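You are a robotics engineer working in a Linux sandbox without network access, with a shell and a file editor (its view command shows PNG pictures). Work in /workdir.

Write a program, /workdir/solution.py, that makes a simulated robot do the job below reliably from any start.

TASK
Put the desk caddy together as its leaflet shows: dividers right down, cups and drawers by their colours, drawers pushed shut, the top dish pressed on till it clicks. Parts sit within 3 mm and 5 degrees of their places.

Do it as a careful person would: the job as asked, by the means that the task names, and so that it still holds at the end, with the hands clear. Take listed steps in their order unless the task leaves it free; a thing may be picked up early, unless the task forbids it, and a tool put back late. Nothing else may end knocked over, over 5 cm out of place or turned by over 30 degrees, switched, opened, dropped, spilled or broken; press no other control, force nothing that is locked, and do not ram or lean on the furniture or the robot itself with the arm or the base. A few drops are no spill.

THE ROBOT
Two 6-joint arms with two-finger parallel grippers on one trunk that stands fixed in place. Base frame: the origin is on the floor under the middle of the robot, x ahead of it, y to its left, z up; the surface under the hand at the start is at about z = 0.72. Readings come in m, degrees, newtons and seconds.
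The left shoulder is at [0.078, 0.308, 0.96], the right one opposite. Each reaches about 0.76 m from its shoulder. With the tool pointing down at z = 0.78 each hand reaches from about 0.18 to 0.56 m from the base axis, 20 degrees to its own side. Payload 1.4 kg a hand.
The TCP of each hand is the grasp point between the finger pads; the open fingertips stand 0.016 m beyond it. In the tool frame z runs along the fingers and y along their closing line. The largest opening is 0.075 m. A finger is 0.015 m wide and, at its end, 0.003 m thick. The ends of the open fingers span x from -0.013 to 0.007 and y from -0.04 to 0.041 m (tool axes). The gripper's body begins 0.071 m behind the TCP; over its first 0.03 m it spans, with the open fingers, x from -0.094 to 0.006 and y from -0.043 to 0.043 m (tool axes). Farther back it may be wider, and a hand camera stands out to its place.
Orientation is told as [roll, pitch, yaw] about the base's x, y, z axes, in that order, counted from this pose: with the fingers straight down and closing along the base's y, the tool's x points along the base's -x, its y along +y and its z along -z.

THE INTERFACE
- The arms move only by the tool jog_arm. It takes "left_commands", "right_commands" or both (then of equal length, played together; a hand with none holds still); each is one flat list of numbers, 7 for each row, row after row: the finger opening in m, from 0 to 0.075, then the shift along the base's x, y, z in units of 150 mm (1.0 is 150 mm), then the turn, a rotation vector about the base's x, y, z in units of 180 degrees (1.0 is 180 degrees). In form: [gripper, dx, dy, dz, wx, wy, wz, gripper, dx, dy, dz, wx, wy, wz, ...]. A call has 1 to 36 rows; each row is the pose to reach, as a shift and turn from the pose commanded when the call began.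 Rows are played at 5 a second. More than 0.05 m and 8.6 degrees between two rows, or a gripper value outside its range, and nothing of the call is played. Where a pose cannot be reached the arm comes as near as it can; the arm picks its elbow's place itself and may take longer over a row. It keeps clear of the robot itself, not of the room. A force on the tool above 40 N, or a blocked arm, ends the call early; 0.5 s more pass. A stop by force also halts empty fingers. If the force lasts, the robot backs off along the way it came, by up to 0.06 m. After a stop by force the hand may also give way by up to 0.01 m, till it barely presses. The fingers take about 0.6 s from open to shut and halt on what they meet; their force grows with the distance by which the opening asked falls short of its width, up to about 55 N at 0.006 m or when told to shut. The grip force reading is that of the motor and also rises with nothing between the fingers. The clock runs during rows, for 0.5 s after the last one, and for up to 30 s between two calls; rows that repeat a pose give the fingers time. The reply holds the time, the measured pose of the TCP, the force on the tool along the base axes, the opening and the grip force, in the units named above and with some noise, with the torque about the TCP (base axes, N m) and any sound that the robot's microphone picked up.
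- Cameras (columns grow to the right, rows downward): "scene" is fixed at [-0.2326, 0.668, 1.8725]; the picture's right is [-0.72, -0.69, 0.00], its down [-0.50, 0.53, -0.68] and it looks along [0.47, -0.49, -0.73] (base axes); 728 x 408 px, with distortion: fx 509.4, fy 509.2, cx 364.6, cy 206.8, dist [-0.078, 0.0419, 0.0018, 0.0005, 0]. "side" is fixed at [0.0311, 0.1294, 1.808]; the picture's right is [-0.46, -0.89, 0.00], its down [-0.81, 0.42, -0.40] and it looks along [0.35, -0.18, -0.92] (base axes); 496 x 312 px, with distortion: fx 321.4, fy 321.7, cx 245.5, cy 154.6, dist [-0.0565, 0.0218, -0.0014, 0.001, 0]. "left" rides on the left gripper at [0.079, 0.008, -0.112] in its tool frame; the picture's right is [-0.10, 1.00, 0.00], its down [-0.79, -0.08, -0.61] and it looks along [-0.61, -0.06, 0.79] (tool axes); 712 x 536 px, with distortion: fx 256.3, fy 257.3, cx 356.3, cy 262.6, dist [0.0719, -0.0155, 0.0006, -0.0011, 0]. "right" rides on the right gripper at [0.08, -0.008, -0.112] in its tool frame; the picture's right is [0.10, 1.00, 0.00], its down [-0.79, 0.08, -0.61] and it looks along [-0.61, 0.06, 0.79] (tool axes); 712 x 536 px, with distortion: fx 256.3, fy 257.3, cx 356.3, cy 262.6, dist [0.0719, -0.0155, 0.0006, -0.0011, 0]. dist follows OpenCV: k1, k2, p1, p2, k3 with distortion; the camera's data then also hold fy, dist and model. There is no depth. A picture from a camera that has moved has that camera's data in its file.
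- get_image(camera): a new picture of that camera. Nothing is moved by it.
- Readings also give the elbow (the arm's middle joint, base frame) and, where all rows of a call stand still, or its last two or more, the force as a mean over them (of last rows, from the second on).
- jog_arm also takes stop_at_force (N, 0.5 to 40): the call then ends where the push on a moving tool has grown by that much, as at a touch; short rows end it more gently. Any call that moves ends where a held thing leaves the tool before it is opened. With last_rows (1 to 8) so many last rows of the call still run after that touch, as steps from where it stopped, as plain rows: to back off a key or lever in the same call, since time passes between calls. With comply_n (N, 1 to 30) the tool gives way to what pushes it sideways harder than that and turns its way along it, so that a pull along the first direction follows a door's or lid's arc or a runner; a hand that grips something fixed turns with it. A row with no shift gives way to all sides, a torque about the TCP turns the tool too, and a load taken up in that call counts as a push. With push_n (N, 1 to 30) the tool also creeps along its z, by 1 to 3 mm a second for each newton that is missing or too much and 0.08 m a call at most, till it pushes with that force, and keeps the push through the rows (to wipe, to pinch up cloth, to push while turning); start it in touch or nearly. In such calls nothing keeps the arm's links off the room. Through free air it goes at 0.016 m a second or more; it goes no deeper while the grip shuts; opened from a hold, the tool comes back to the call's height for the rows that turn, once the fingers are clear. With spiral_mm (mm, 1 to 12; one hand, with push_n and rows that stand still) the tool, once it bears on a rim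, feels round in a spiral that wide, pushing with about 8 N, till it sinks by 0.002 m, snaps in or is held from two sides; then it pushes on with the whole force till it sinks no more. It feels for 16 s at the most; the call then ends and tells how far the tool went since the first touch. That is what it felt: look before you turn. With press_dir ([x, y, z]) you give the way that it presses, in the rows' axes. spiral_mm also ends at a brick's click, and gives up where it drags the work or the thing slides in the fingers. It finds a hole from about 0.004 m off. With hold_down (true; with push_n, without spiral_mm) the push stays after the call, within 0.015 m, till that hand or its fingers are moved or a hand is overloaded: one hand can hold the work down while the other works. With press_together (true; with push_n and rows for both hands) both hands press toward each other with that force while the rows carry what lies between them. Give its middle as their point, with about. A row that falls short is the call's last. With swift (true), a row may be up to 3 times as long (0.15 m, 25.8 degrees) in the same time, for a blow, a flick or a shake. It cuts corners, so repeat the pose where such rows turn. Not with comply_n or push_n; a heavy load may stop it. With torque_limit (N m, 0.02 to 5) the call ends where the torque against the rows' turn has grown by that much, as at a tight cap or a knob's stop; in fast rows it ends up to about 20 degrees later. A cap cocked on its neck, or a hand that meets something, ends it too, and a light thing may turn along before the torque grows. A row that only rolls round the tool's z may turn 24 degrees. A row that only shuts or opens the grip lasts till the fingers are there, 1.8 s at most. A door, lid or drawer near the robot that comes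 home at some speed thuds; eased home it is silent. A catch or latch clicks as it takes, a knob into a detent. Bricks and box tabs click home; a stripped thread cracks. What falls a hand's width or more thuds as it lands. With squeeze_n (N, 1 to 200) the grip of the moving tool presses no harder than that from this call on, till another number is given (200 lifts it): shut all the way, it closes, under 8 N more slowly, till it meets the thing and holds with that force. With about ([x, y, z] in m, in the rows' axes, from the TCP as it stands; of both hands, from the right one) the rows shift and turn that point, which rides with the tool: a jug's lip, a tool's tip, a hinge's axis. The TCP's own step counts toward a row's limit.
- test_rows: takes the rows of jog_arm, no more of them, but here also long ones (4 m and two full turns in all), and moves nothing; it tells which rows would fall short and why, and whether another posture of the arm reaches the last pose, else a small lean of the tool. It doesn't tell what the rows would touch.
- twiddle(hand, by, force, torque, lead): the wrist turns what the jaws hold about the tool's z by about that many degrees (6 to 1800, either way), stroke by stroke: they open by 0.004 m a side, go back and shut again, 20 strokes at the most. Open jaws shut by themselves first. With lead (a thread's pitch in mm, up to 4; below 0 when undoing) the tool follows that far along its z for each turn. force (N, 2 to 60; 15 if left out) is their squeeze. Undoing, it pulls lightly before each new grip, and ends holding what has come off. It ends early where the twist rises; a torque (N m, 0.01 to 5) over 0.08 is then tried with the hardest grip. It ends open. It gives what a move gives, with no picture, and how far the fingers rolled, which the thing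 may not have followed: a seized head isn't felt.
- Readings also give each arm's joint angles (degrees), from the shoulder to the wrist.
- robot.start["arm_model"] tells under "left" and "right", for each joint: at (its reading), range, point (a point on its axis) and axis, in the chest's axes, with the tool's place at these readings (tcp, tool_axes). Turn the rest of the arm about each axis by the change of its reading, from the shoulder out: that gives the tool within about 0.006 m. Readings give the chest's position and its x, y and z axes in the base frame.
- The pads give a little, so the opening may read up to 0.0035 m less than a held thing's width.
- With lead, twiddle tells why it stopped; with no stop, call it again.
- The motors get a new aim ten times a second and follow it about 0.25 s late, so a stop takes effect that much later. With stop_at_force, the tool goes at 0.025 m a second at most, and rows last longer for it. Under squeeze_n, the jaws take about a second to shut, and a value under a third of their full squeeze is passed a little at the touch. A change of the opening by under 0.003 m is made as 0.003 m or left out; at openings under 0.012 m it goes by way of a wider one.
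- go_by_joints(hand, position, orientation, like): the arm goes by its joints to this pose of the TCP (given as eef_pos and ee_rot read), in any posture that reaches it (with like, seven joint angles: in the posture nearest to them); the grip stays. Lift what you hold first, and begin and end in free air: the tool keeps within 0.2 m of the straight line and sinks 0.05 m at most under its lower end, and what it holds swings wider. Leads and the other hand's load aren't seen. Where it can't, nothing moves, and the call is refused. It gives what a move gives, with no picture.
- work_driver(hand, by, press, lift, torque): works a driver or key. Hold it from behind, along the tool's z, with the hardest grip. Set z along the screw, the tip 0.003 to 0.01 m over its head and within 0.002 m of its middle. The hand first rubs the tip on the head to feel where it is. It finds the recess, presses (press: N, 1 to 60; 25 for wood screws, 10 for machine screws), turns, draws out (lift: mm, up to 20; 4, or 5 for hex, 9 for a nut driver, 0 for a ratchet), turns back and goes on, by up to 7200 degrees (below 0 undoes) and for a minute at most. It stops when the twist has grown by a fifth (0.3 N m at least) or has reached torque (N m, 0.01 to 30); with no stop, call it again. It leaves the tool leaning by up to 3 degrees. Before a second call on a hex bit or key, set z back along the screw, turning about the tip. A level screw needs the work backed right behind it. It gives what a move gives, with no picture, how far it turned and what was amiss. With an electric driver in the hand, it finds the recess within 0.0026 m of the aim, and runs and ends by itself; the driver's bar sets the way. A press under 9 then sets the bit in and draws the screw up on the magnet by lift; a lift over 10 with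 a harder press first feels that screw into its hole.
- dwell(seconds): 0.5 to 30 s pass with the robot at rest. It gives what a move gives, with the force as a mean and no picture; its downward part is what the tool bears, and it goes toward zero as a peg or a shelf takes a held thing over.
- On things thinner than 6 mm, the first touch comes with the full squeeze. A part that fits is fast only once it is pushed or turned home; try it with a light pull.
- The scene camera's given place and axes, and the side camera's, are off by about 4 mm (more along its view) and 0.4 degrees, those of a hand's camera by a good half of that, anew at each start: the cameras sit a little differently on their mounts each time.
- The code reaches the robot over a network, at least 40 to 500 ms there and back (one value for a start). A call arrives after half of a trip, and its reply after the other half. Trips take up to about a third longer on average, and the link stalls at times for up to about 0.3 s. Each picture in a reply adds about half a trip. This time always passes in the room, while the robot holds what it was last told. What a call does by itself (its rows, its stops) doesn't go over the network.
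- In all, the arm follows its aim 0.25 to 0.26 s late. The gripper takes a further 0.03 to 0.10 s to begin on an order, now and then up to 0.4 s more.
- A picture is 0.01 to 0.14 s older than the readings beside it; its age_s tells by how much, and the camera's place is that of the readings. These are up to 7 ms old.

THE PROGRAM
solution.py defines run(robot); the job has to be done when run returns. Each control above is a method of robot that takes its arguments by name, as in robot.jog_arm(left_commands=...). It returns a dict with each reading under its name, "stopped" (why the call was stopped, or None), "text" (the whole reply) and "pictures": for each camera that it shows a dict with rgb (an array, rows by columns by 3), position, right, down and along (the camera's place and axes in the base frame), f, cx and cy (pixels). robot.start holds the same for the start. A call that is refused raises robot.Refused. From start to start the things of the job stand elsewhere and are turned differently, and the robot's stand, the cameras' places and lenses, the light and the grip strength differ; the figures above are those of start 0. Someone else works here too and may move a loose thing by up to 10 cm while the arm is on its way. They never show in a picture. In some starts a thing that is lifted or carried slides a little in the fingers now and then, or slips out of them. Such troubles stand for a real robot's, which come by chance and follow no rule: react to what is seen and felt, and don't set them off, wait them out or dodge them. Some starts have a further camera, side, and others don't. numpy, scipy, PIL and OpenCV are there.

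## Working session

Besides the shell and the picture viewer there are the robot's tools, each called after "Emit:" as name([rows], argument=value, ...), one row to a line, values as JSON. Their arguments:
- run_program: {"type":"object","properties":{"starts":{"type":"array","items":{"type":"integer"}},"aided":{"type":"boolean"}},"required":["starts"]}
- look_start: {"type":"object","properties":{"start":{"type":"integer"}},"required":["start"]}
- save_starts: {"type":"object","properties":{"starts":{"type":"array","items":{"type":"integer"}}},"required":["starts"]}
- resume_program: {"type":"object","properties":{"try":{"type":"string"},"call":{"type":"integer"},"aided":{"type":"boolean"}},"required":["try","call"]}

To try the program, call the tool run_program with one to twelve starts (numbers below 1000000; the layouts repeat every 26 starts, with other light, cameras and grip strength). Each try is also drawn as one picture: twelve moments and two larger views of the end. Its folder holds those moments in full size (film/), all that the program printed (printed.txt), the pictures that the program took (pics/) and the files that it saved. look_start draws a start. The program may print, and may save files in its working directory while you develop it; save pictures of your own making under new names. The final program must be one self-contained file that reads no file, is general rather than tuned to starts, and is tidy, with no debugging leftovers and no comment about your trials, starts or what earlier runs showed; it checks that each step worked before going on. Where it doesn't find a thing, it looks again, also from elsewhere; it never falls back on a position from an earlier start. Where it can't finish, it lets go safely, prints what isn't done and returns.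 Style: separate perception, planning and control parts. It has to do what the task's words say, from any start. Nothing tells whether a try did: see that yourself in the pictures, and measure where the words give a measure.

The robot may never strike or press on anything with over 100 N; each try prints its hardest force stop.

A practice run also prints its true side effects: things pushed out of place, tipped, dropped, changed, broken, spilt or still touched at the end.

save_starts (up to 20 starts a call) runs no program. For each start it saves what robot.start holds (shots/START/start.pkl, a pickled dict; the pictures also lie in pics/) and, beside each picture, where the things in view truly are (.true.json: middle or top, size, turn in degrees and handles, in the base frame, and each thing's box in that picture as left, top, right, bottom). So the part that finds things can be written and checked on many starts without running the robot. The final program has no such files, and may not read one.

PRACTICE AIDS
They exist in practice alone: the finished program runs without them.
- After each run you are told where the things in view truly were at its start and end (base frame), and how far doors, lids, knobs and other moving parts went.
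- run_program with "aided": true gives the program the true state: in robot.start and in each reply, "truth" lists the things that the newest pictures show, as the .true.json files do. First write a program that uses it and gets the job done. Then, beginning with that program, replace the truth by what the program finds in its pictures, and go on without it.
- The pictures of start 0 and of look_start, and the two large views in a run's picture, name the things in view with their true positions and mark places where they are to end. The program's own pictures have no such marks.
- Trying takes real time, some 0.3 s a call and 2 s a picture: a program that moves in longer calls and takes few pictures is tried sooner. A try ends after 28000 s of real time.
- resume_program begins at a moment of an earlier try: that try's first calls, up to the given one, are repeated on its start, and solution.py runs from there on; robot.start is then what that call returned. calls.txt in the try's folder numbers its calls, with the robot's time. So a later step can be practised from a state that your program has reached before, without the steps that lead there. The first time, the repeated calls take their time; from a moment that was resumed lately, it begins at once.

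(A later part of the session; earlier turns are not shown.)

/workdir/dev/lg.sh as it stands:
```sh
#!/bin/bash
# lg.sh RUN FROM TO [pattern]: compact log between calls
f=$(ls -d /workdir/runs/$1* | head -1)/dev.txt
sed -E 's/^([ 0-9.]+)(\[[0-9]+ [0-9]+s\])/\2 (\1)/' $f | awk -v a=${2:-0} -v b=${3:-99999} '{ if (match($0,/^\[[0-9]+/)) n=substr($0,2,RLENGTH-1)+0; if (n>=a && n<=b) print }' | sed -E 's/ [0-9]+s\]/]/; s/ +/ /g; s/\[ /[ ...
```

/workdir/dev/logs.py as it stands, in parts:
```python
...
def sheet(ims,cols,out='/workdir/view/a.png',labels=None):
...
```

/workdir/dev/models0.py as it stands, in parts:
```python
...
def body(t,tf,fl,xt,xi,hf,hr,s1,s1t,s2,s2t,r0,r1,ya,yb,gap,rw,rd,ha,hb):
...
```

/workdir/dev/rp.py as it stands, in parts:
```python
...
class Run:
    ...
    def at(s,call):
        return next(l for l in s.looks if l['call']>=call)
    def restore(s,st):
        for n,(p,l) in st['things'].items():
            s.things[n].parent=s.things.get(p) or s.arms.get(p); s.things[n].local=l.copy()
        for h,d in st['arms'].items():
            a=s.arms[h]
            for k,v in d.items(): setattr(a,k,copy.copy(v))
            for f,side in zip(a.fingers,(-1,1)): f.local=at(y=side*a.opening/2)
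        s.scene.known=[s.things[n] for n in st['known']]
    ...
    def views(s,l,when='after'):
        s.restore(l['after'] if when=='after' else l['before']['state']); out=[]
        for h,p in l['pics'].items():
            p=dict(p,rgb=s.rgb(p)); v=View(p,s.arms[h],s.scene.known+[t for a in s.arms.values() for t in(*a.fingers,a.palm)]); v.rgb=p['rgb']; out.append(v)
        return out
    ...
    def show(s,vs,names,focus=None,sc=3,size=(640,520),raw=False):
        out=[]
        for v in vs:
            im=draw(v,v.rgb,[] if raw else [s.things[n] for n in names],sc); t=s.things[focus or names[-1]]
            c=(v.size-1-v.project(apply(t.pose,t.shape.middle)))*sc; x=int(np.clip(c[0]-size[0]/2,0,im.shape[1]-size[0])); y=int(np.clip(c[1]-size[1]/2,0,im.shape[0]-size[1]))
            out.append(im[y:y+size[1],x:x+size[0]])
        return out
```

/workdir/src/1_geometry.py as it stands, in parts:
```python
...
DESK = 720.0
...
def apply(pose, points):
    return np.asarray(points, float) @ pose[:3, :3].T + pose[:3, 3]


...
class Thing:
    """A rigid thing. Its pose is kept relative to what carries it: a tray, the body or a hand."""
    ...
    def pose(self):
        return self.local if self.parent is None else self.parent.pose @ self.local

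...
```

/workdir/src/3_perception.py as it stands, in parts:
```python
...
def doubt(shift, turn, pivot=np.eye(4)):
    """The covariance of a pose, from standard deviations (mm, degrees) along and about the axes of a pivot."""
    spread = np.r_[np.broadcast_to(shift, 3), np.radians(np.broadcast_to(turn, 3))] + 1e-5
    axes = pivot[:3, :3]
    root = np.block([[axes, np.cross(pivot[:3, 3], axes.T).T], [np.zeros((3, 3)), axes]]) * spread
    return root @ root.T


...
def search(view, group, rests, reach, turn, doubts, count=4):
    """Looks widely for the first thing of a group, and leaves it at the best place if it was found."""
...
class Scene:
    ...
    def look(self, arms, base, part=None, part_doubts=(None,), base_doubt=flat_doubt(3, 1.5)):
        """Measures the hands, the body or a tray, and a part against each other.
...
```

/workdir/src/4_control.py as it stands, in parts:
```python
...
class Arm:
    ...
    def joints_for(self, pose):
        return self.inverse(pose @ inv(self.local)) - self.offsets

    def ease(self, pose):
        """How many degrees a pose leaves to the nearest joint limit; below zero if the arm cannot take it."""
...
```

Emit:
run_program(starts=[1,5,12,4,6,8], aided=true)

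```text
start 1: the program ran to its end; ended at 726 s after 441 calls; force stops 0; side effects: none; picture: runs/022_start1/film.png
truly, at the start (base frame, m): caddy body middle [0.514, -0.027, 0.77], turned -94.0 degrees; low long divider middle [0.573, -0.285, 0.751], turned -77.0 degrees; tall long divider middle [0.622, -0.274, 0.759], turned -77.0 degrees; sloped cross divider middle [0.475, -0.272, 0.762], turned -77.0 degrees; sloped cross divider middle [0.491, -0.34, 0.762], turned -77.0 degrees; blue pen cup middle [0.366, -0.286, 0.773], turned -77.0 degrees; pink clip cup middle [0.386, -0.374, 0.761], turned -77.0 degrees; red caddy drawer middle [0.384, 0.287, 0.737], turned -90.0 degrees; yellow caddy drawer middle [0.384, 0.201, 0.737], turned -90.0 degrees; green caddy drawer middle [0.539, 0.287, 0.737], turned -90.0 degrees; caddy top dish middle [0.542, 0.201, 0.735], turned -90.0 degrees; caddy drawers tray middle [0.46, 0.244, 0.725], turned -90.0 degrees; caddy dividers tray middle [0.495, -0.303, 0.729], turned -77.0 degrees; loose stack of plastic gloves middle [0.584, -0.548, 0.723], its own corners [[0.527, -0.481, 0.722], [0.524, -0.614, 0.723], [0.664, -0.604, 0.723], [0.644, -0.473, 0.722]], 100% lying open
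truly, at the end (base frame, m): caddy body middle [0.517, -0.038, 0.77], turned -91.0 degrees; low long divider middle [0.497, -0.067, 0.751], turned -91.0 degrees; tall long divider middle [0.535, -0.068, 0.759], turned -91.0 degrees; sloped cross divider middle [0.517, -0.038, 0.762], turned -91.0 degrees; sloped cross divider middle [0.515, -0.097, 0.762], turned -91.0 degrees; blue pen cup middle [0.554, -0.067, 0.773], turned -92.0 degrees; pink clip cup middle [0.476, -0.068, 0.761], turned -91.0 degrees; red caddy drawer middle [0.45, 0.053, 0.737], turned -91.0 degrees; yellow caddy drawer middle [0.384, 0.201, 0.737], turned -90.0 degrees; green caddy drawer middle [0.539, 0.287, 0.737], turned -90.0 degrees; caddy top dish middle [0.542, 0.201, 0.735], turned -90.0 degrees; caddy drawers tray middle [0.46, 0.244, 0.725], turned -90.0 degrees; caddy dividers tray middle [0.487, -0.308, 0.729], turned -78.0 degrees; packet of large gloves middle [0.611, 0.442, 0.723], its own corners [[0.498, 0.349, 0.721], [0.613, 0.355, 0.72], [0.613, 0.53, 0.72], [0.499, 0.534, 0.726]], 75% lying open; loose stack of plastic gloves middle [0.584, -0.548, 0.723], its own corners [[0.527, -0.481, 0.722], [0.524, -0.614, 0.723], [0.664, -0.604, 0.723], [0.644, -0.473, 0.722]], 100% lying open
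truly, parts that move: upper organiser drawer slides from 0 (shut) to 145 (open) mm: 0 at the start, 0 to 0 on the way, 0 at the end; lower organiser drawer slides from 0 (shut) to 145 (open) mm: 0 at the start, 0 to 0 on the way, 0 at the end
Setback: the red drawer was not seen in the body.
Setback: the red drawer is not where it was.
Setback: the red drawer is not where it was.
Not done: red drawer, yellow drawer, green drawer, top dish

start 5: the program ran to its end; ended at 816 s after 514 calls; force stops 0; side effects: none; picture: runs/022_start5/film.png
truly, at the start (base frame, m): caddy body middle [0.513, -0.043, 0.77], turned -96.0 degrees; low long divider middle [0.584, -0.296, 0.751], turned -87.0 degrees; tall long divider middle [0.634, -0.293, 0.759], turned -87.0 degrees; sloped cross divider middle [0.49, -0.267, 0.762], turned -87.0 degrees; sloped cross divider middle [0.494, -0.336, 0.762], turned -87.0 degrees; blue pen cup middle [0.38, -0.263, 0.773], turned -87.0 degrees; pink clip cup middle [0.385, -0.353, 0.761], turned -87.0 degrees; red caddy drawer middle [0.394, 0.261, 0.737], turned -92.0 degrees; yellow caddy drawer middle [0.392, 0.175, 0.737], turned -92.0 degrees; green caddy drawer middle [0.549, 0.256, 0.737], turned -92.0 degrees; caddy top dish middle [0.55, 0.17, 0.735], turned -92.0 degrees; caddy drawers tray middle [0.469, 0.215, 0.725], turned -92.0 degrees; caddy dividers tray middle [0.504, -0.301, 0.729], turned -87.0 degrees
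truly, at the end (base frame, m): caddy body middle [0.516, -0.043, 0.77], turned -91.0 degrees; low long divider middle [0.497, -0.071, 0.751], turned -91.0 degrees; tall long divider middle [0.535, -0.072, 0.759], turned -91.0 degrees; sloped cross divider middle [0.516, -0.042, 0.762], turned -90.0 degrees; sloped cross divider middle [0.516, -0.101, 0.762], turned -90.0 degrees; blue pen cup middle [0.554, -0.073, 0.773], turned -90.0 degrees; pink clip cup middle [0.478, -0.072, 0.761], turned -90.0 degrees; red caddy drawer middle [0.51, 0.046, 0.737], turned -91.0 degrees; yellow caddy drawer middle [0.51, 0.046, 0.767], turned -91.0 degrees; green caddy drawer middle [0.51, 0.046, 0.797], turned -91.0 degrees; caddy top dish middle [0.517, 0.047, 0.825], turned -91.0 degrees; caddy dividers tray middle [0.498, -0.301, 0.729], turned -87.0 degrees; caddy drawers tray middle [0.469, 0.215, 0.725], turned -92.0 degrees; packet of large gloves middle [0.611, 0.442, 0.723], its own corners [[0.498, 0.349, 0.721], [0.613, 0.355, 0.72], [0.613, 0.53, 0.72], [0.499, 0.534, 0.726]], 75% lying open; loose stack of plastic gloves middle [0.584, -0.548, 0.723], its own corners [[0.527, -0.481, 0.722], [0.524, -0.614, 0.723], [0.664, -0.604, 0.723], [0.644, -0.473, 0.722]], 100% lying open
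truly, parts that move: upper organiser drawer slides from 0 (shut) to 145 (open) mm: 0 at the start, 0 to 0 on the way, 0 at the end; lower organiser drawer slides from 0 (shut) to 145 (open) mm: 0 at the start, 0 to 0 on the way, 0 at the end
Not done: nothing

start 12: the program ran to its end; ended at 908 s after 589 calls; force stops 0; side effects: none; picture: runs/022_start12/film.png
truly, at the start (base frame, m): caddy body middle [0.565, -0.049, 0.77], turned -91.0 degrees; low long divider middle [0.572, -0.318, 0.751], turned -90.0 degrees; tall long divider middle [0.622, -0.318, 0.759], turned -90.0 degrees; sloped cross divider middle [0.481, -0.282, 0.762], turned -90.0 degrees; sloped cross divider middle [0.48, -0.352, 0.762], turned -90.0 degrees; blue pen cup middle [0.371, -0.272, 0.773], turned -90.0 degrees; pink clip cup middle [0.37, -0.362, 0.761], turned -90.0 degrees; red caddy drawer middle [0.393, 0.279, 0.737], turned -90.0 degrees; yellow caddy drawer middle [0.393, 0.193, 0.737], turned -90.0 degrees; green caddy drawer middle [0.548, 0.28, 0.737], turned -90.0 degrees; caddy top dish middle [0.551, 0.194, 0.735], turned -90.0 degrees; caddy dividers tray middle [0.492, -0.317, 0.729], turned -90.0 degrees; caddy drawers tray middle [0.469, 0.236, 0.725], turned -90.0 degrees; loose stack of plastic gloves middle [0.584, -0.548, 0.723], its own corners [[0.527, -0.481, 0.722], [0.524, -0.614, 0.723], [0.664, -0.604, 0.723], [0.644, -0.473, 0.722]], 100% lying open
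truly, at the end (base frame, m): caddy body middle [0.514, -0.041, 0.77], turned -91.0 degrees; low long divider middle [0.495, -0.069, 0.751], turned -91.0 degrees; tall long divider middle [0.532, -0.07, 0.759], turned -91.0 degrees; sloped cross divider middle [0.514, -0.04, 0.762], turned -91.0 degrees; sloped cross divider middle [0.513, -0.099, 0.762], turned -91.0 degrees; blue pen cup middle [0.552, -0.069, 0.773], turned -92.0 degrees; pink clip cup middle [0.474, -0.07, 0.761], turned -91.0 degrees; red caddy drawer middle [0.509, 0.049, 0.737], turned -91.0 degrees; yellow caddy drawer middle [0.509, 0.049, 0.767], turned -91.0 degrees; green caddy drawer middle [0.509, 0.049, 0.797], turned -91.0 degrees; caddy top dish middle [0.516, 0.049, 0.825], turned -91.0 degrees; caddy drawers tray middle [0.469, 0.236, 0.725], turned -90.0 degrees; caddy dividers tray middle [0.483, -0.317, 0.729], turned -90.0 degrees; packet of large gloves middle [0.611, 0.442, 0.723], its own corners [[0.498, 0.349, 0.721], [0.613, 0.355, 0.72], [0.613, 0.53, 0.72], [0.499, 0.534, 0.726]], 75% lying open; loose stack of plastic gloves middle [0.584, -0.548, 0.723], its own corners [[0.527, -0.481, 0.722], [0.524, -0.614, 0.723], [0.664, -0.604, 0.723], [0.644, -0.473, 0.722]], 100% lying open
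truly, parts that move: upper organiser drawer slides from 0 (shut) to 145 (open) mm: 0 at the start, 0 to 0 on the way, 0 at the end; lower organiser drawer slides from 0 (shut) to 145 (open) mm: 0 at the start, 0 to 0 on the way, 0 at the end
Not done: nothing

start 4: the program ran to its end; ended at 1186 s after 621 calls; force stops 0; side effects: none; picture: runs/022_start4/film.png
truly, at the start (base frame, m): caddy body middle [0.558, -0.029, 0.77], turned -82.0 degrees; low long divider middle [0.565, -0.286, 0.751], turned -83.0 degrees; tall long divider middle [0.615, -0.28, 0.759], turned -83.0 degrees; sloped cross divider middle [0.47, -0.262, 0.762], turned -83.0 degrees; sloped cross divider middle [0.478, -0.332, 0.762], turned -83.0 degrees; blue pen cup middle [0.36, -0.265, 0.773], turned -83.0 degrees; pink clip cup middle [0.37, -0.355, 0.761], turned -83.0 degrees; red caddy drawer middle [0.418, 0.281, 0.737], turned -94.0 degrees; yellow caddy drawer middle [0.412, 0.195, 0.737], turned -94.0 degrees; green caddy drawer middle [0.573, 0.269, 0.737], turned -94.0 degrees; caddy top dish middle [0.569, 0.183, 0.735], turned -94.0 degrees; caddy drawers tray middle [0.491, 0.232, 0.725], turned -94.0 degrees; packet of large gloves middle [0.611, 0.442, 0.723], its own corners [[0.498, 0.349, 0.721], [0.613, 0.355, 0.72], [0.613, 0.53, 0.72], [0.499, 0.534, 0.726]], 75% lying open; caddy dividers tray middle [0.486, -0.295, 0.729], turned -83.0 degrees; loose stack of plastic gloves middle [0.584, -0.548, 0.723], its own corners [[0.527, -0.481, 0.722], [0.524, -0.614, 0.723], [0.664, -0.604, 0.723], [0.644, -0.473, 0.722]], 100% lying open
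truly, at the end (base frame, m): caddy body middle [0.54, -0.019, 0.77], turned -89.0 degrees; low long divider middle [0.521, -0.048, 0.751], turned -89.0 degrees; tall long divider middle [0.559, -0.048, 0.759], turned -89.0 degrees; sloped cross divider middle [0.54, -0.019, 0.762], turned -90.0 degrees; sloped cross divider middle [0.541, -0.078, 0.762], turned -90.0 degrees; blue pen cup middle [0.578, -0.05, 0.773], turned -90.0 degrees; pink clip cup middle [0.503, -0.05, 0.761], turned -89.0 degrees; red caddy drawer middle [0.531, 0.071, 0.737], turned -89.0 degrees; yellow caddy drawer middle [0.532, 0.07, 0.767], turned -89.0 degrees; green caddy drawer middle [0.532, 0.07, 0.797], turned -89.0 degrees; caddy top dish middle [0.539, 0.071, 0.825], turned -89.0 degrees; caddy dividers tray middle [0.484, -0.296, 0.729], turned -83.0 degrees; caddy drawers tray middle [0.491, 0.232, 0.725], turned -94.0 degrees; packet of large gloves middle [0.611, 0.442, 0.723], its own corners [[0.498, 0.349, 0.721], [0.613, 0.355, 0.72], [0.613, 0.53, 0.72], [0.499, 0.534, 0.726]], 75% lying open; loose stack of plastic gloves middle [0.584, -0.548, 0.723], its own corners [[0.527, -0.481, 0.722], [0.524, -0.614, 0.723], [0.664, -0.604, 0.723], [0.644, -0.473, 0.722]], 100% lying open
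truly, parts that move: upper organiser drawer slides from 0 (shut) to 145 (open) mm: 0 at the start, 0 to 0 on the way, 0 at the end; lower organiser drawer slides from 0 (shut) to 145 (open) mm: 0 at the start, 0 to 0 on the way, 0 at the end
Not done: nothing

start 6: the program ran to its end; ended at 2225 s after 856 calls; force stops 0; side effects: caddy top is still touched; picture: runs/022_start6/film.png
truly, at the start (base frame, m): caddy body middle [0.463, -0.095, 0.77], turned -124.0 degrees; low long divider middle [0.564, -0.363, 0.751], turned -87.0 degrees; tall long divider middle [0.614, -0.361, 0.759], turned -87.0 degrees; sloped cross divider middle [0.471, -0.333, 0.762], turned -87.0 degrees; sloped cross divider middle [0.474, -0.403, 0.762], turned -87.0 degrees; blue pen cup middle [0.36, -0.328, 0.773], turned -87.0 degrees; pink clip cup middle [0.365, -0.418, 0.761], turned -87.0 degrees; red caddy drawer middle [0.406, 0.218, 0.737], turned -85.0 degrees; yellow caddy drawer middle [0.413, 0.132, 0.737], turned -85.0 degrees; green caddy drawer middle [0.56, 0.231, 0.737], turned -85.0 degrees; caddy top dish middle [0.571, 0.146, 0.735], turned -85.0 degrees; caddy dividers tray middle [0.484, -0.367, 0.729], turned -87.0 degrees; caddy drawers tray middle [0.485, 0.182, 0.725], turned -85.0 degrees; packet of large gloves middle [0.611, 0.392, 0.723], its own corners [[0.497, 0.3, 0.721], [0.613, 0.305, 0.72], [0.613, 0.48, 0.72], [0.499, 0.484, 0.726]], 75% lying open
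truly, at the end (base frame, m): caddy body middle [0.508, -0.105, 0.77], turned -99.0 degrees; low long divider middle [0.484, -0.131, 0.751], turned -99.0 degrees; tall long divider middle [0.522, -0.136, 0.759], turned -99.0 degrees; sloped cross divider middle [0.508, -0.104, 0.762], turned -98.0 degrees; sloped cross divider middle [0.498, -0.162, 0.762], turned -99.0 degrees; blue pen cup middle [0.54, -0.14, 0.773], turned -99.0 degrees; pink clip cup middle [0.464, -0.128, 0.761], turned -98.0 degrees; red caddy drawer middle [0.514, -0.015, 0.737], turned -99.0 degrees; yellow caddy drawer middle [0.514, -0.015, 0.767], turned -99.0 degrees; green caddy drawer middle [0.514, -0.015, 0.797], turned -98.0 degrees; caddy top dish middle [0.35, 0.294, 0.951], turned -93.0 degrees; caddy drawers tray middle [0.485, 0.182, 0.725], turned -85.0 degrees; caddy dividers tray middle [0.481, -0.367, 0.729], turned -87.0 degrees; packet of large gloves middle [0.611, 0.392, 0.723], its own corners [[0.497, 0.3, 0.721], [0.613, 0.305, 0.72], [0.613, 0.48, 0.72], [0.499, 0.484, 0.726]], 75% lying open
truly, parts that move: upper organiser drawer slides from 0 (shut) to 145 (open) mm: 0 at the start, 0 to 0 on the way, 0 at the end; lower organiser drawer slides from 0 (shut) to 145 (open) mm: 0 at the start, 0 to 0 on the way, 0 at the end
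Setback: the top dish did not go in.
Setback: the top dish did not go in.
Setback: the top dish did not go in.
Not done: top dish

start 8: the program ran to its end; ended at 831 s after 490 calls; force stops 0; side effects: none; picture: runs/022_start8/film.png
truly, at the start (base frame, m): caddy body middle [0.535, -0.032, 0.77], turned -92.0 degrees; low long divider middle [0.579, -0.293, 0.751], turned -76.0 degrees; tall long divider middle [0.628, -0.281, 0.759], turned -76.0 degrees; sloped cross divider middle [0.482, -0.281, 0.762], turned -76.0 degrees; sloped cross divider middle [0.498, -0.349, 0.762], turned -76.0 degrees; blue pen cup middle [0.372, -0.297, 0.773], turned -76.0 degrees; pink clip cup middle [0.393, -0.384, 0.761], turned -76.0 degrees; red caddy drawer middle [0.424, 0.267, 0.737], turned -89.0 degrees; yellow caddy drawer middle [0.425, 0.181, 0.737], turned -89.0 degrees; green caddy drawer middle [0.579, 0.269, 0.737], turned -89.0 degrees; caddy top dish middle [0.583, 0.184, 0.735], turned -89.0 degrees; caddy drawers tray middle [0.501, 0.225, 0.725], turned -89.0 degrees; packet of large gloves middle [0.611, 0.442, 0.723], its own corners [[0.498, 0.349, 0.721], [0.613, 0.355, 0.72], [0.613, 0.53, 0.72], [0.499, 0.534, 0.726]], 75% lying open; caddy dividers tray middle [0.501, -0.312, 0.729], turned -76.0 degrees
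truly, at the end (base frame, m): caddy body middle [0.522, -0.034, 0.77], turned -89.0 degrees; low long divider middle [0.503, -0.063, 0.751], turned -89.0 degrees; tall long divider middle [0.541, -0.063, 0.759], turned -89.0 degrees; sloped cross divider middle [0.521, -0.033, 0.762], turned -89.0 degrees; sloped cross divider middle [0.522, -0.092, 0.762], turned -90.0 degrees; blue pen cup middle [0.56, -0.064, 0.773], turned -89.0 degrees; pink clip cup middle [0.483, -0.063, 0.761], turned -89.0 degrees; red caddy drawer middle [0.513, 0.056, 0.737], turned -89.0 degrees; yellow caddy drawer middle [0.513, 0.057, 0.767], turned -89.0 degrees; green caddy drawer middle [0.514, 0.057, 0.797], turned -90.0 degrees; caddy top dish middle [0.521, 0.056, 0.825], turned -89.0 degrees; caddy dividers tray middle [0.492, -0.312, 0.729], turned -76.0 degrees; caddy drawers tray middle [0.501, 0.225, 0.725], turned -89.0 degrees; packet of large gloves middle [0.611, 0.442, 0.723], its own corners [[0.498, 0.349, 0.721], [0.613, 0.355, 0.72], [0.613, 0.53, 0.72], [0.499, 0.534, 0.726]], 75% lying open; loose stack of plastic gloves middle [0.584, -0.548, 0.723], its own corners [[0.527, -0.481, 0.722], [0.524, -0.614, 0.723], [0.664, -0.604, 0.723], [0.644, -0.473, 0.722]], 100% lying open
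truly, parts that move: upper organiser drawer slides from 0 (shut) to 145 (open) mm: 0 at the start, 0 to 0 on the way, 0 at the end; lower organiser drawer slides from 0 (shut) to 145 (open) mm: 0 at the start, 0 to 0 on the way, 0 at the end
Not done: nothing
```

```bash
cd /workdir; for s in 1 5 12 4 6 8; do echo == $s; W=150 dev/lg.sh 022_start$s 0 9999 'SEATED\? (red|yel|gre|top)|press|REPLY|pushed|SETBACK|END' | head -24; done
```

```text
== 1
[389] pushed [3 7.9 -0.4 -1.7 0.8 0.6]
[393] SETBACK the red drawer was not seen in the body
[428] SETBACK the red drawer is not where it was
[439] SETBACK the red drawer is not where it was
[441] END cpu 61.9
== 5
[314] pushed [3 0.5 0.9 0.1 0.8 0.5]
[318] SEATED? red drawer 1.6 0.8 true [1 0.5 0] yaw 0
[410] pushed [4 1 0.4 0.1 0.9 0.6]
[414] SEATED? yellow drawer 1.5 1.0 true [1.1 -0.1 0] yaw 0
[470] pushed [4.7 0.6 1.7 -0.1 0.8 0.6]
[474] SEATED? green drawer 1.5 0.7 true [1.1 -0.1 0] yaw 0
[505] REPLY None ['heard: snap'] [-0.1, -1.0, 12.0] 0.0 [505.8 52.8 830.8]
[505] press 12 [3.3 1 1.5 -0.3 0.5 0.1]
[506] press 20 [4.3 1.1 3.5 -0.3 0.6 0.1]
[507] press 28 [7.6 2.4 6.4 -0.8 1.5 0.3]
[508] press 34 [10.6 3.6 11.5 -1.1 2.1 0.5]
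[512] SEATED? top dish 0.6 0.4 true [0 -0.6 0] yaw 0
[514] END cpu 74.7
== 12
[330] pushed [2.5 0.9 0.9 0 0.7 0.3]
[334] SEATED? red drawer 1.9 1.2 true [1 0.5 0] yaw 0
[491] pushed [3.2 1.2 1.5 -0.2 0.8 0.3]
[495] SEATED? yellow drawer 1.8 1.2 true [1.1 0.9 0] yaw 0
[541] pushed [3.1 0.4 1.6 -0.1 0.7 0.4]
[545] SEATED? green drawer 1.8 0.7 true [1.1 0.9 0] yaw 0
[580] press 12 [1.8 -0.5 0.8 0.3 0.6 0]
[581] REPLY None ['heard: snap'] [1.7, -0.3, 21.3] 0.0 [517.6 51.9 829.8]
[581] press 20 [3.2 -1.2 2.6 0.6 1 -0.3]
[582] press 28 [8.6 -1.7 7.1 0.3 1.9 0.3]
[583] press 34 [10.1 -0.8 10.1 0.7 2.7 -0.3]
[587] SEATED? top dish 0.9 0.7 true [0 0.4 0] yaw 0
[589] END cpu 78.9
== 4
[320] pushed [5.3 2 0.3 0.1 1.4 0.6]
[324] SEATED? red drawer 2.3 0.9 true [0.7 0.6 0] yaw 0
[478] pushed [5.4 0.9 1.1 0 1.4 0.5]
[482] SEATED? yellow drawer 1.3 1.0 true [0.2 1.2 0] yaw 0
[577] pushed [6.6 1.3 1.4 0.1 1.3 0.7]
[581] SEATED? green drawer 2.2 0.8 true [-0.1 1.1 0] yaw 0
[612] press 12 [2.4 0.1 -0.8 0.1 0.4 0.1]
[613] REPLY None ['heard: snap'] [-0.9, -0.7, 19.0] 0.0 [515.2 66.5 830.3]
[613] press 20 [4.9 0.5 1.6 -0.2 1 0.3]
[614] press 28 [9.1 1 6 -0.4 1.7 0.4]
[615] press 34 [11.9 1.2 10.7 -0.6 2.3 0.4]
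[619] SEATED? top dish 1.0 0.3 true [0 0.6 0] yaw 0
[621] END cpu 100.4
== 6
[319] pushed [5.6 1.2 0.8 0.3 1.2 0.5]
[323] SEATED? red drawer 1.5 1.0 true [1.2 1.2 0] yaw 0
[382] pushed [5.6 1.3 0.4 0 1.3 0.5]
[386] SEATED? yellow drawer 1.6 1.2 true [1.2 1.2 0] yaw 0
[450] pushed [-4.6 -1.6 -0.3 0.5 -0.5 -0.2]
[454] SEATED? green drawer 1.2 0.6 true [-0.8 -0.2 0] yaw 1
[591] SETBACK the top dish did not go in
[723] SETBACK the top dish did not go in
[854] SETBACK the top dish did not go in
[856] END cpu 94.0
== 8
[325] pushed [-2.5 -1.6 -1.1 0.1 -0.1 0.1]
[329] SEATED? red drawer 1.7 1.1 true [0.3 -0.2 0] yaw 1
[377] pushed [5.6 1 0.7 -0.1 1.6 0.6]
[381] SEATED? yellow drawer 2.2 1.3 true [0.2 0.8 0] yaw 0
[445] pushed [6.7 0.2 1.2 0.1 1.4 0.8]
[449] SEATED? green drawer 2.3 0.9 true [-1.1 1.1 0] yaw 0
[481] press 12 [3.1 0.7 2 -0.3 0.5 0.2]
[482] REPLY None ['heard: snap'] [-1.0, -0.7, 20.2] 0.0 [507.4 57.7 827.7]
[482] press 20 [3.3 1.8 4.7 -0.3 0.6 0.1]
[483] press 28 [7.2 1.5 7.3 -0.6 1.1 0.4]
[484] press 34 [9.7 3.5 12.9 -1.2 2.3 0.4]
[488] SEATED? top dish 0.9 1.1 true [0 0.6 0] yaw 0
[490] END cpu 67.7
```

```bash
cd /workdir; W=190 dev/lg.sh 022_start1 385 441; echo; W=190 dev/lg.sh 022_start6 0 9999 | awk '/grasp top dish/{f=1} f' | head -24
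```

```text
[389] pushed [3 7.9 -0.4 -1.7 0.8 0.6]
[393] look body=0.11/730 red dra=0.43/69 moved [0 -3.3 -0.2 0.3 0.2 -0.6] body [0.1 -3.2 -5.9] | [0 -3.3 -0.2 0.3 0.2 -0.6] true [0.3 -61.7 0] yaw 1 tilt 1
[393] SETBACK the red drawer was not seen in the body
[400] look body=0.11/362
[402] discover body False [527.9 -31.1 720 0 0 -99.4]
[404] discover body False [527.9 -31.1 720 0 0 -99.4]
[406] discover body False [527.9 -31.1 720 0 0 -99.4]
[408] discover body True [569.4 -46.2 720 0 0 -106.6]
[408] body [569.4 -46.2 720 0 0 -106.6] 36.3 [512 -41.2 720 0 0 -92] 0.2
[411] look body=0.70/320
[413] look body=0.59/430
[415] look body=0.59/460
[417] look body=0.56/493
[423] look body=0.72/340
[423] body [521.7 -39.3 720 0 0 -91.6] 1.3 [509 -39.3 720 0 0 -90] 0.0
[425] grasp red drawer lean 0 tilt 30.0 ease 70.7
[428] look body=0.58/498 red dra=0.11/70 | [0 -3.3 -0.2 0.3 0.2 -0.6] true [0.2 -61.1 0] yaw 0 tilt 1
[428] SETBACK the red drawer is not where it was
[434] look body=0.63/538
[434] body [522.4 -42.8 720 0 0 -91.7] 1.6 [509 -42.8 720 0 0 -90] 0.0
[436] grasp red drawer lean 0 tilt 30.0 ease 70.3
[439] look body=0.59/505 red dra=0.11/64 | [0 -3.3 -0.2 0.3 0.2 -0.6] true [0.2 -61.1 0] yaw 0 tilt 1
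[439] SETBACK the red drawer is not where it was
[441] END cpu 61.9

[454] grasp top dish lean 0 tilt 21.0 ease 48.1
[457] look drawers=0.63/226 top dis=0.81/192 moved [0.1 1 -0.1 0 0 0.1]
[459] look drawers=0.64/227 top dis=0.75/215
[461] look drawers=0.67/183 top dis=0.71/211
[463] look drawers=0.67/164 top dis=0.70/208
[466] gripped 52.6 [2.1 0.7 1 0 0 0]
[470] look body=0.67/833 top dis=0.56/169 moved [-1.4 2.7 5.5 3.1 -0.4 -0.4] body [1 2.4 -0.5] | [-2.1 -3.8 40 2.5 -0.8 0.3] true [-2.2 -4.9 37] yaw 0 tilt 1
[473] look body=0.66/747 top dis=0.63/186 body [0.5 2.2 -0.2] | [-0.9 -7.2 10.2 0.5 -0.1 0] true [-1.8 -7.9 7] yaw 0 tilt 3
[479] ( 7.2 7.7 8.8 9.5 8.9 8.9) way [0 0 2] [-2.6 -8.2 5 -0.1 -0.1 -0.1]
[480] way [0 0 -1] [-2 -7.5 8.2 -0.1 -0.2 -0]
[483] look body=0.66/739 top dis=0.63/188 | [-1.2 -8.4 9.5 0.7 -0.4 -0.1] true [-0.7 -8.7 6] yaw 0 tilt 2
[489] ( 8.4 10.0 10.6 10.7 11.0 10.7) way [0 0 2] [-3.4 -10 6 0 -0.2 0.3]
[490] way [0 0 -1] [-4.2 -7.5 8.6 0.5 -0.2 -0.3]
[493] look body=0.65/743 top dis=0.58/190 moved [0.1 0.8 -0.7 1.8 0 -0.1] body [-0.1 -1.2 0.3] | [-5.7 -7.4 7.5 1.9 -0.2 -0.6] true [-5.8 -8.4 6] yaw 0
[499] ( 8.0 15.9 17.1 16.8 17.2 17.7) way [0 0 2] [-8.4 -16.1 5.4 -0.1 0.1 -0.1]
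[500] way [0 0 -1] [-7.7 -14.5 8.2 0.1 -0.1 -0.2]
[503] look body=0.67/714 top dis=0.60/190 moved [-0.3 0.5 0.2 2.1 0.3 0.4] | [-9.4 -20.5 8.5 0.7 0.5 0.7] true [-9 -21 7] yaw 1 tilt 1
[509] ( 21.0 21.7 21.1 21.6 21.1 22.1) way [0 0 2] [-11.5 -21.1 3.9 -0.1 0 0.1]
[510] way [0 0 -1] [-11.1 -19.6 6.9 0 0 0.1]
[513] look body=0.67/697 top dis=0.58/198 moved [-0.2 0.5 0.3 1.3 0.2 0.2] | [-12.2 -23.1 8.2 0.7 0.5 0.3] true [-11.6 -24.4 6] yaw 0 tilt 1
[519] ( 22.5 24.3 25.6 25.5 25.5 25.0) way [0 0 0.9] [-12.6 -26.1 4.6 0.1 0.2 0.1]
[520] way [0 0 -1] [-12.4 -24.6 6.8 0.2 0.2 0.1]
[523] look body=0.67/697 top dis=0.60/200 moved [0.3 0.3 1 1.3 -0.4 -0.1] | [-13.3 -25.2 13.5 1.5 -0.2 -0.1] true [-13.3 -26.6 11] yaw 0
[529] ( 25.2 32.0 32.5 31.4 32.0 32.3) way [0 0 0.8] [-17.5 -31.9 6.1 0.1 0 0.2]
```

```bash
cd /workdir; W=175 dev/lg.sh 022_start12 345 490 | head -48; cd dev; cat > t28.py <<'E'
exec(open('/workdir/dev/rp.py').read())
r=Run('022_start6'); l=r.at(473); r.restore(l['after']); a=r.arms['left']; p=r.things['top dish']
g=r.kit.body.pose@r.kit.seats['top dish']@at(z=14)@inv(p.local); print('ease',a.ease(g),np.degrees(a.joints_for(g)))
E
python3 t28.py
```

```text
[345] gripped 52.4 [0.2 0 1.4 0 0 0]
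[349] look body=0.71/485 yellow =0.56/187 moved [-0.4 0.8 0.7 -0.5 -0.5 0.8] body [1.2 -1.2 0.2] | [-28.4 -134.9 18 12.7 -12.8 -1.2] true [-30 -136.5 16] yaw -1 tilt 18
[352] look body=0.68/491 yellow =0.51/198 | [0.4 -126.3 -0.2 -0.1 0.5 0.5] true [1 -124.5 -2] yaw 1 tilt 1
[359] ( 1.1 2.2 1.6 2.7 1.0) look body=0.67/512 yellow =0.50/199 | [-2.1 -119.3 -2.6 -1.3 1.1 0.2] true [-1 -117.5 -5] yaw 0 tilt 1
[359] way [0 -110 0.5] [-2.1 -9.3 -3.1 -1.3 1.1 0.2]
[362] look body=0.68/511 yellow =0.51/196 body [0.6 -0.9 0] | [-4.7 -121 -4.9 -1.7 1.3 0.1] true [-4 -119.5 -7] yaw 0 tilt 2
[370] ( 7.6 4.0 2.0 2.2 2.4 2.7) look body=0.67/507 yellow =0.50/197 body [-0.6 1 -0.1] | [-0.9 -119.7 -3.2 -1.1 0.7 -0.3] true [0 -117.5 -6] yaw 0 tilt 1
[370] way [0 -110 0.5] [-0.9 -9.7 -3.7 -1.1 0.7 -0.3]
[373] look body=0.68/505 yellow =0.50/196 | [-1.6 -120.4 -4.4 -1.4 0.5 -0.3] true [-2 -118.5 -7] yaw 0 tilt 1
[381] ( 6.1 3.7 4.2 1.6 1.6 3.3) look body=0.67/507 yellow =0.49/198 | [0.8 -119.8 -3.1 -1.1 0.3 -0.1] true [1 -116.5 -6] yaw -1 tilt 1
[381] way [0 -110 0.5] [0.8 -9.8 -3.6 -1.1 0.3 -0.1]
[384] look body=0.68/504 yellow =0.52/197 | [-1.1 -120.1 -4.7 -1.3 0.5 -0.4] true [-1 -118.5 -7] yaw -1 tilt 1
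[392] ( 6.4 4.0 3.3 3.1 2.5 2.2) look body=0.66/507 yellow =0.51/199 body [-0.4 1.2 -0.3] | [1.2 -119.9 -2.7 -0.9 0.2 -0.2] true [1 -116.5 -5] yaw -1
[392] way [0 -110 0.5] [1.2 -9.9 -3.2 -0.9 0.2 -0.2]
[395] look body=0.67/507 yellow =0.52/198 body [0.3 -1.1 0.1] | [0.6 -119.7 -3.8 -1 0.5 -0.3] true [0 -117.5 -6] yaw -1 tilt 1
[403] ( 4.7 4.1 5.5 3.5 3.3 3.8) look body=0.67/505 yellow =0.50/201 body [-0.6 1.3 -0.3] | [1.7 -119.7 -2.6 -1 0 0.2] true [1 -115.5 -5] yaw 0
[403] way [0 -110 0.5] [1.7 -9.7 -3.1 -1 0 0.2]
[406] look body=0.67/505 yellow =0.50/197 | [0.7 -121.1 -3.4 -1.2 0.3 0.4] true [0 -116.5 -6] yaw 0 tilt 1
[414] ( 4.7 4.3 3.2 3.0 2.4 1.2) look body=0.67/502 yellow =0.51/196 body [-0.8 0.5 -0] | [-1.9 -119.3 -4.6 -1 0.5 -0.5] true [-0.8 -118.1 -7] yaw 0 tilt 1
[414] way [0 -110 0.5] [-1.9 -9.3 -5.1 -1 0.5 -0.5]
[417] look body=0.68/500 yellow =0.52/199 | [-4.6 -121.9 -7.4 -1.5 0.7 -0.5] true [-3.8 -121.2 -10] yaw 0 tilt 1
[425] ( 11.2 4.5 5.4 4.3 3.2 2.2) look body=0.67/503 yellow =0.52/196 | [0.6 -118.7 -2 -0.9 0.8 -0.4] true [1.2 -117.1 -4] yaw 0 tilt 1
[425] way [0 -110 0.5] [0.6 -8.7 -2.5 -0.9 0.8 -0.4]
[428] look body=0.67/493 yellow =0.51/197 | [-3.6 -124.7 -5.3 -1.6 1 -0.4] true [-2.7 -123.1 -8] yaw 0 tilt 2
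[436] ( 9.1 5.3 2.4 1.2 1.2 1.4) look body=0.67/504 yellow =0.50/196 body [-0.5 1.1 -0.2] | [0.3 -119.7 -2.2 -1.1 0.4 -0] true [0.2 -117.1 -5] yaw 0 tilt 1
[436] way [0 -110 0.5] [0.3 -9.7 -2.7 -1.1 0.4 -0]
[439] look body=0.67/502 yellow =0.51/196 body [0.7 -0.9 0] | [-2.8 -122.4 -5.1 -1.5 0.9 -0.1] true [-2.8 -120.1 -7] yaw 0 tilt 1
[447] ( 8.8 5.3 4.2 2.5 2.3 2.1) look body=0.67/503 yellow =0.51/197 body [-0.7 0.9 -0.1] | [-0.7 -119.3 -2.3 -0.9 0.4 -0.3] true [-0.8 -117.1 -5] yaw -1 tilt 1
[447] way [0 -110 0.5] [-0.7 -9.3 -2.8 -0.9 0.4 -0.3]
[450] look body=0.67/496 yellow =0.51/196 | [-3.2 -121.8 -4.5 -1.2 0.8 -0.4] true [-3.8 -120.2 -7] yaw -1 tilt 1
[458] ( 6.0 5.1 4.1 2.0 2.4 2.2) look body=0.67/502 yellow =0.50/197 body [-0.6 1.1 -0.2] | [0.1 -120 -3.6 -1 0.4 0.1] true [0.1 -116.1 -6] yaw 0 tilt 1
[458] way [0 -110 0.5] [0.1 -10 -4.1 -1 0.4 0.1]
[461] look body=0.67/503 yellow =0.50/196 | [-1.8 -121.3 -5.5 -1.5 0.4 -0.1] true [-1.8 -119.1 -8] yaw 0 tilt 1
[469] ( 9.4 4.2 4.1 3.9 1.1 1.1) look body=0.68/518 yellow =0.52/196 | [0.7 -113.6 0.7 0.4 0.2 -0.3] true [1.1 -112.1 -1] yaw 0 tilt 1
[469] way [0 -110 0.5] [0.7 -3.6 0.2 0.4 0.2 -0.3]
[472] look body=0.69/542 yellow =0.45/159 moved [-0.1 -0.3 0.9 0.6 0.2 0.1] | [0.6 -98.6 0.3 0.4 -0.3 0.2] true [0.8 -97.1 -1] yaw 0 tilt 1
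[472] way [0 -98 0.5] [0.6 -0.6 -0.2 0.4 -0.3 0.2]
[475] look body=0.69/543 yellow =0.42/148 | [0.2 -89.4 0.7 -0.5 0.3 -0.1] true [0.7 -88.1 0] yaw 0 tilt 1
[475] way [0 -86 0.5] [0.2 -3.4 0.2 -0.5 0.3 -0.1]
[478] look body=0.70/554 yellow =0.42/138 | [0.1 -76.4 0.6 -0.1 0.3 0.1] true [0.4 -75.1 0] yaw 0 tilt 1
[478] way [0 -74 0.5] [0.1 -2.4 0.1 -0.1 0.3 0.1]
[481] look body=0.70/545 yellow =0.40/134 | [0.3 -65.3 0.7 0.5 0.2 -0.1] true [0.2 -64.1 0] yaw 0
[481] way [0 -63 0.5] [0.3 -2.3 0.2 0.5 0.2 -0.1]
[481] bottom [0.3 -65.3 0.7 0.5 0.2 -0.1]
[486] look body=0.70/697 yellow =0.56/170 | [0.3 -66 0.1 1.1 -0.2 -0.1] true [0.2 -64.1 0] yaw 0 tilt 1
ease -10.300759483677774 [-36.    76.52 -79.98  73.72   9.53 -27.4 ]
```

```bash
cd /workdir/dev; cat > t26.py <<'E'
exec(open('/workdir/dev/rp.py').read())
r=Run('022_start12')
l=r.at(352); vs=r.views(l,'after')
ims=r.show(vs,['body','yellow drawer'],sc=3,size=(780,760))
logs.sheet(ims,2)
E
OMP_NUM_THREADS=1 python3 t26.py; python3 -c "import matplotlib; print(matplotlib.__version__)"
```

```text
Traceback (most recent call last):
  File "<string>", line 1, in <module>
    import matplotlib; print(matplotlib.__version__)
    ^^^^^^^^^^^^^^^^^
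ModuleNotFoundError: No module named 'matplotlib'
```

View /workdir/view/a.png

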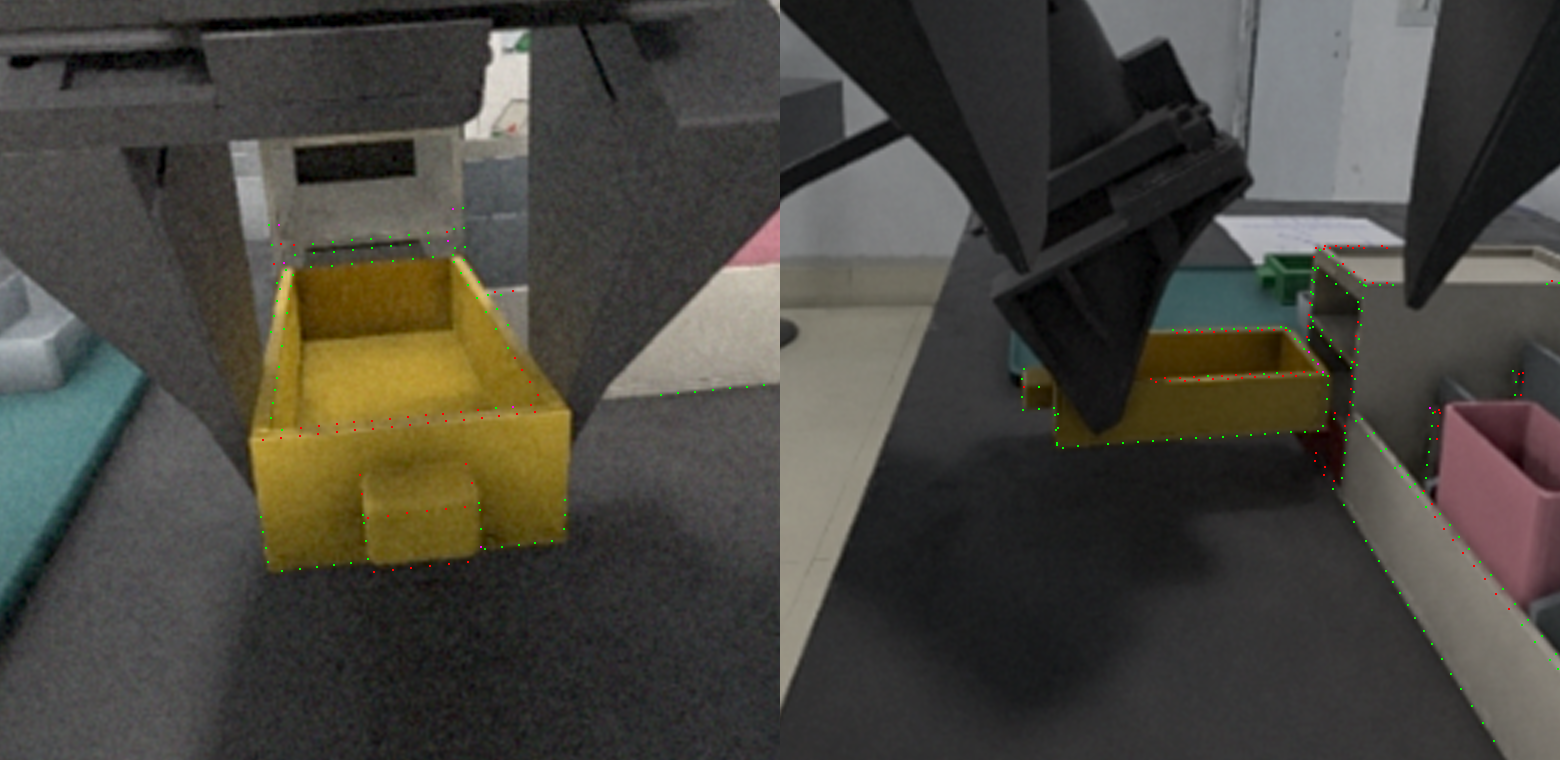

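```bash
cd /workdir/dev; cat > ev.py <<'E'
"""evaluate held-part looks against truth: ev.py PATTERN RUN..."""
exec(open('/workdir/dev/rp.py').read())
import sys,re
def err(r,l,n):
    p=r.things[n]; b=l['truth']['body'][0]; B=at(*np.array(b['centre'][:2])*1e3,DESK,yaw=b['yaw'])
    ts=l['truth'].get('sloped cross divider' if 'cross' in n else n); rel=inv(r.kit.body.pose)@p.pose
    e=min((apply(rel,p.shape.middle)-apply(inv(B),np.array(t['centre'])*1e3) for t in ts),key=norm); t=min(ts,key=lambda t:norm(apply(rel,p.shape.middle)-apply(inv(B),np.array(t['centre'])*1e3)))
    z=apply(rel,p.shape.corners)[:,2]; return np.r_[e,z.min()+DESK-t['foot_top_z'][0]*1e3,z.max()+DESK-t['foot_top_z'][1]*1e3]
def held(r,pat,per=4):
    cnt=Counter()
    for l in r.looks:
        b=l['before']
        if not b or len(l['pics'])<2: continue
        n=b['stages'][-1][0][0]
        if re.search(pat,n) and b['state']['things'][n][0] in('left','right') and cnt[n]<per:
            cnt[n]+=1; yield l,n
def redo(r,l,n):
    vs=r.views(l,'before'); it=iter(vs); r.scene.view=lambda arm:next(it); p=r.things[n]
    pads=inv(p.local)@at(z=8)
    return r.scene.look([v.owner for v in vs],r.kit.body,p,[doubt((k*3,1.2,k*3),(.7,k*2,.7),pads) for k in(1,2.5,5)])
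if __name__=='__main__':
    res={}
    for rn in sys.argv[2:]:
        r=Run(rn)
        for l,n in held(r,sys.argv[1],3):
            f=redo(r,l,n); res.setdefault(n,[]).append(np.r_[err(r,l,n),f.support[r.things[n]]*10,f.support[r.kit.body]*10])
    for n,v in res.items(): v=np.array(v); print(f'{n:20s}',len(v),'mean',v.mean(0).round(1),'sd',v.std(0).round(1),'max',abs(v[:,:3]).max().round(1))
E
(OMP_NUM_THREADS=1 python3 ev.py 'drawer|dish' 022_start{1,5,12,4,6,8} > /tmp/a.txt 2>&1 & OMP_NUM_THREADS=1 python3 ev.py 'divider|cup' 022_start{1,5,12,4,6,8} > /tmp/b.txt 2>&1; wait); cat /tmp/a.txt /tmp/b.txt
cat > t26.py <<'E'
exec(open('/workdir/dev/rp.py').read())
r=Run('022_start12')
l=r.at(352); vs=r.views(l,'after'); print(l['truth']['yellow drawer'],l['truth']['top dish'])
r.things['f']=Thing('f',r.kit.body.shape,(1,1,1),r.kit.body,at(-90,-60,0))
ims=r.show(vs,['body','yellow drawer'],focus='f',sc=8,size=(780,900))
logs.sheet(ims,2)
E
OMP_NUM_THREADS=1 python3 t26.py; ls /workdir/runs | grep 022
```

```text
red drawer           18 mean [-0.5 -1.3  1.3  1.   1.9  5.2  6.5] sd [1.4 1.2 1.  0.7 1.3 0.3 0.3] max 4.0
yellow drawer        15 mean [-0.4 -1.9  1.6  1.7  1.7  4.9  6.6] sd [0.7 1.4 1.  1.  1.2 0.3 0.3] max 5.8
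green drawer         15 mean [-0.2 -1.6  0.9  0.6  1.2  4.8  6.7] sd [1.2 1.3 0.7 0.8 0.9 0.3 0.3] max 5.4
top dish             11 mean [-0.  -0.3  1.2  1.1  1.3  5.7  6.8] sd [0.5 0.7 1.3 2.  1.3 0.4 0.2] max 3.5
low long divider     12 mean [-0.   0.3  0.2  0.2  0.1  5.3  7. ] sd [0.5 0.4 0.4 0.6 0.5 0.5 0.3] max 0.9
tall long divider    14 mean [-0.4  0.1  0.2  0.1 -0.1  6.   7.1] sd [0.5 0.4 0.3 0.4 0.5 0.6 0.3] max 1.6
left cross divider   13 mean [ 0.5  0.7  0.3  0.5 -0.4  6.   6.7] sd [0.4 0.5 0.4 0.7 0.7 0.4 0.2] max 1.7
right cross divider  12 mean [ 0.2  0.9  0.2  0.4 -0.1  6.   6.8] sd [0.4 0.7 0.3 0.4 0.9 0.6 0.2] max 2.1
blue cup             14 mean [-0.1  0.3  0.4  0.6  0.3  5.9  6.9] sd [0.4 0.8 0.6 0.7 0.7 0.5 0.3] max 2.4
pink cup             12 mean [-0.2  0.5  0.3  0.6  0.1  5.   6.3] sd [0.3 0.4 0.4 0.2 0.4 0.4 0.2] max 1.1
[{'name': 'yellow caddy drawer', 'centre': [0.378, 0.048, 0.765], 'size': [0.053, 0.128, 0.026], 'yaw': -89.0, 'tilt': 1, 'foot_top_z': [0.751, 0.779]}] [{'name': 'caddy top dish', 'centre': [0.551, 0.194, 0.735], 'size': [0.053, 0.113, 0.022], 'yaw': -90.0, 'tilt': 0, 'foot_top_z': [0.724, 0.746]}]
022_start1
022_start12
022_start4
022_start5
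022_start6
022_start8
```

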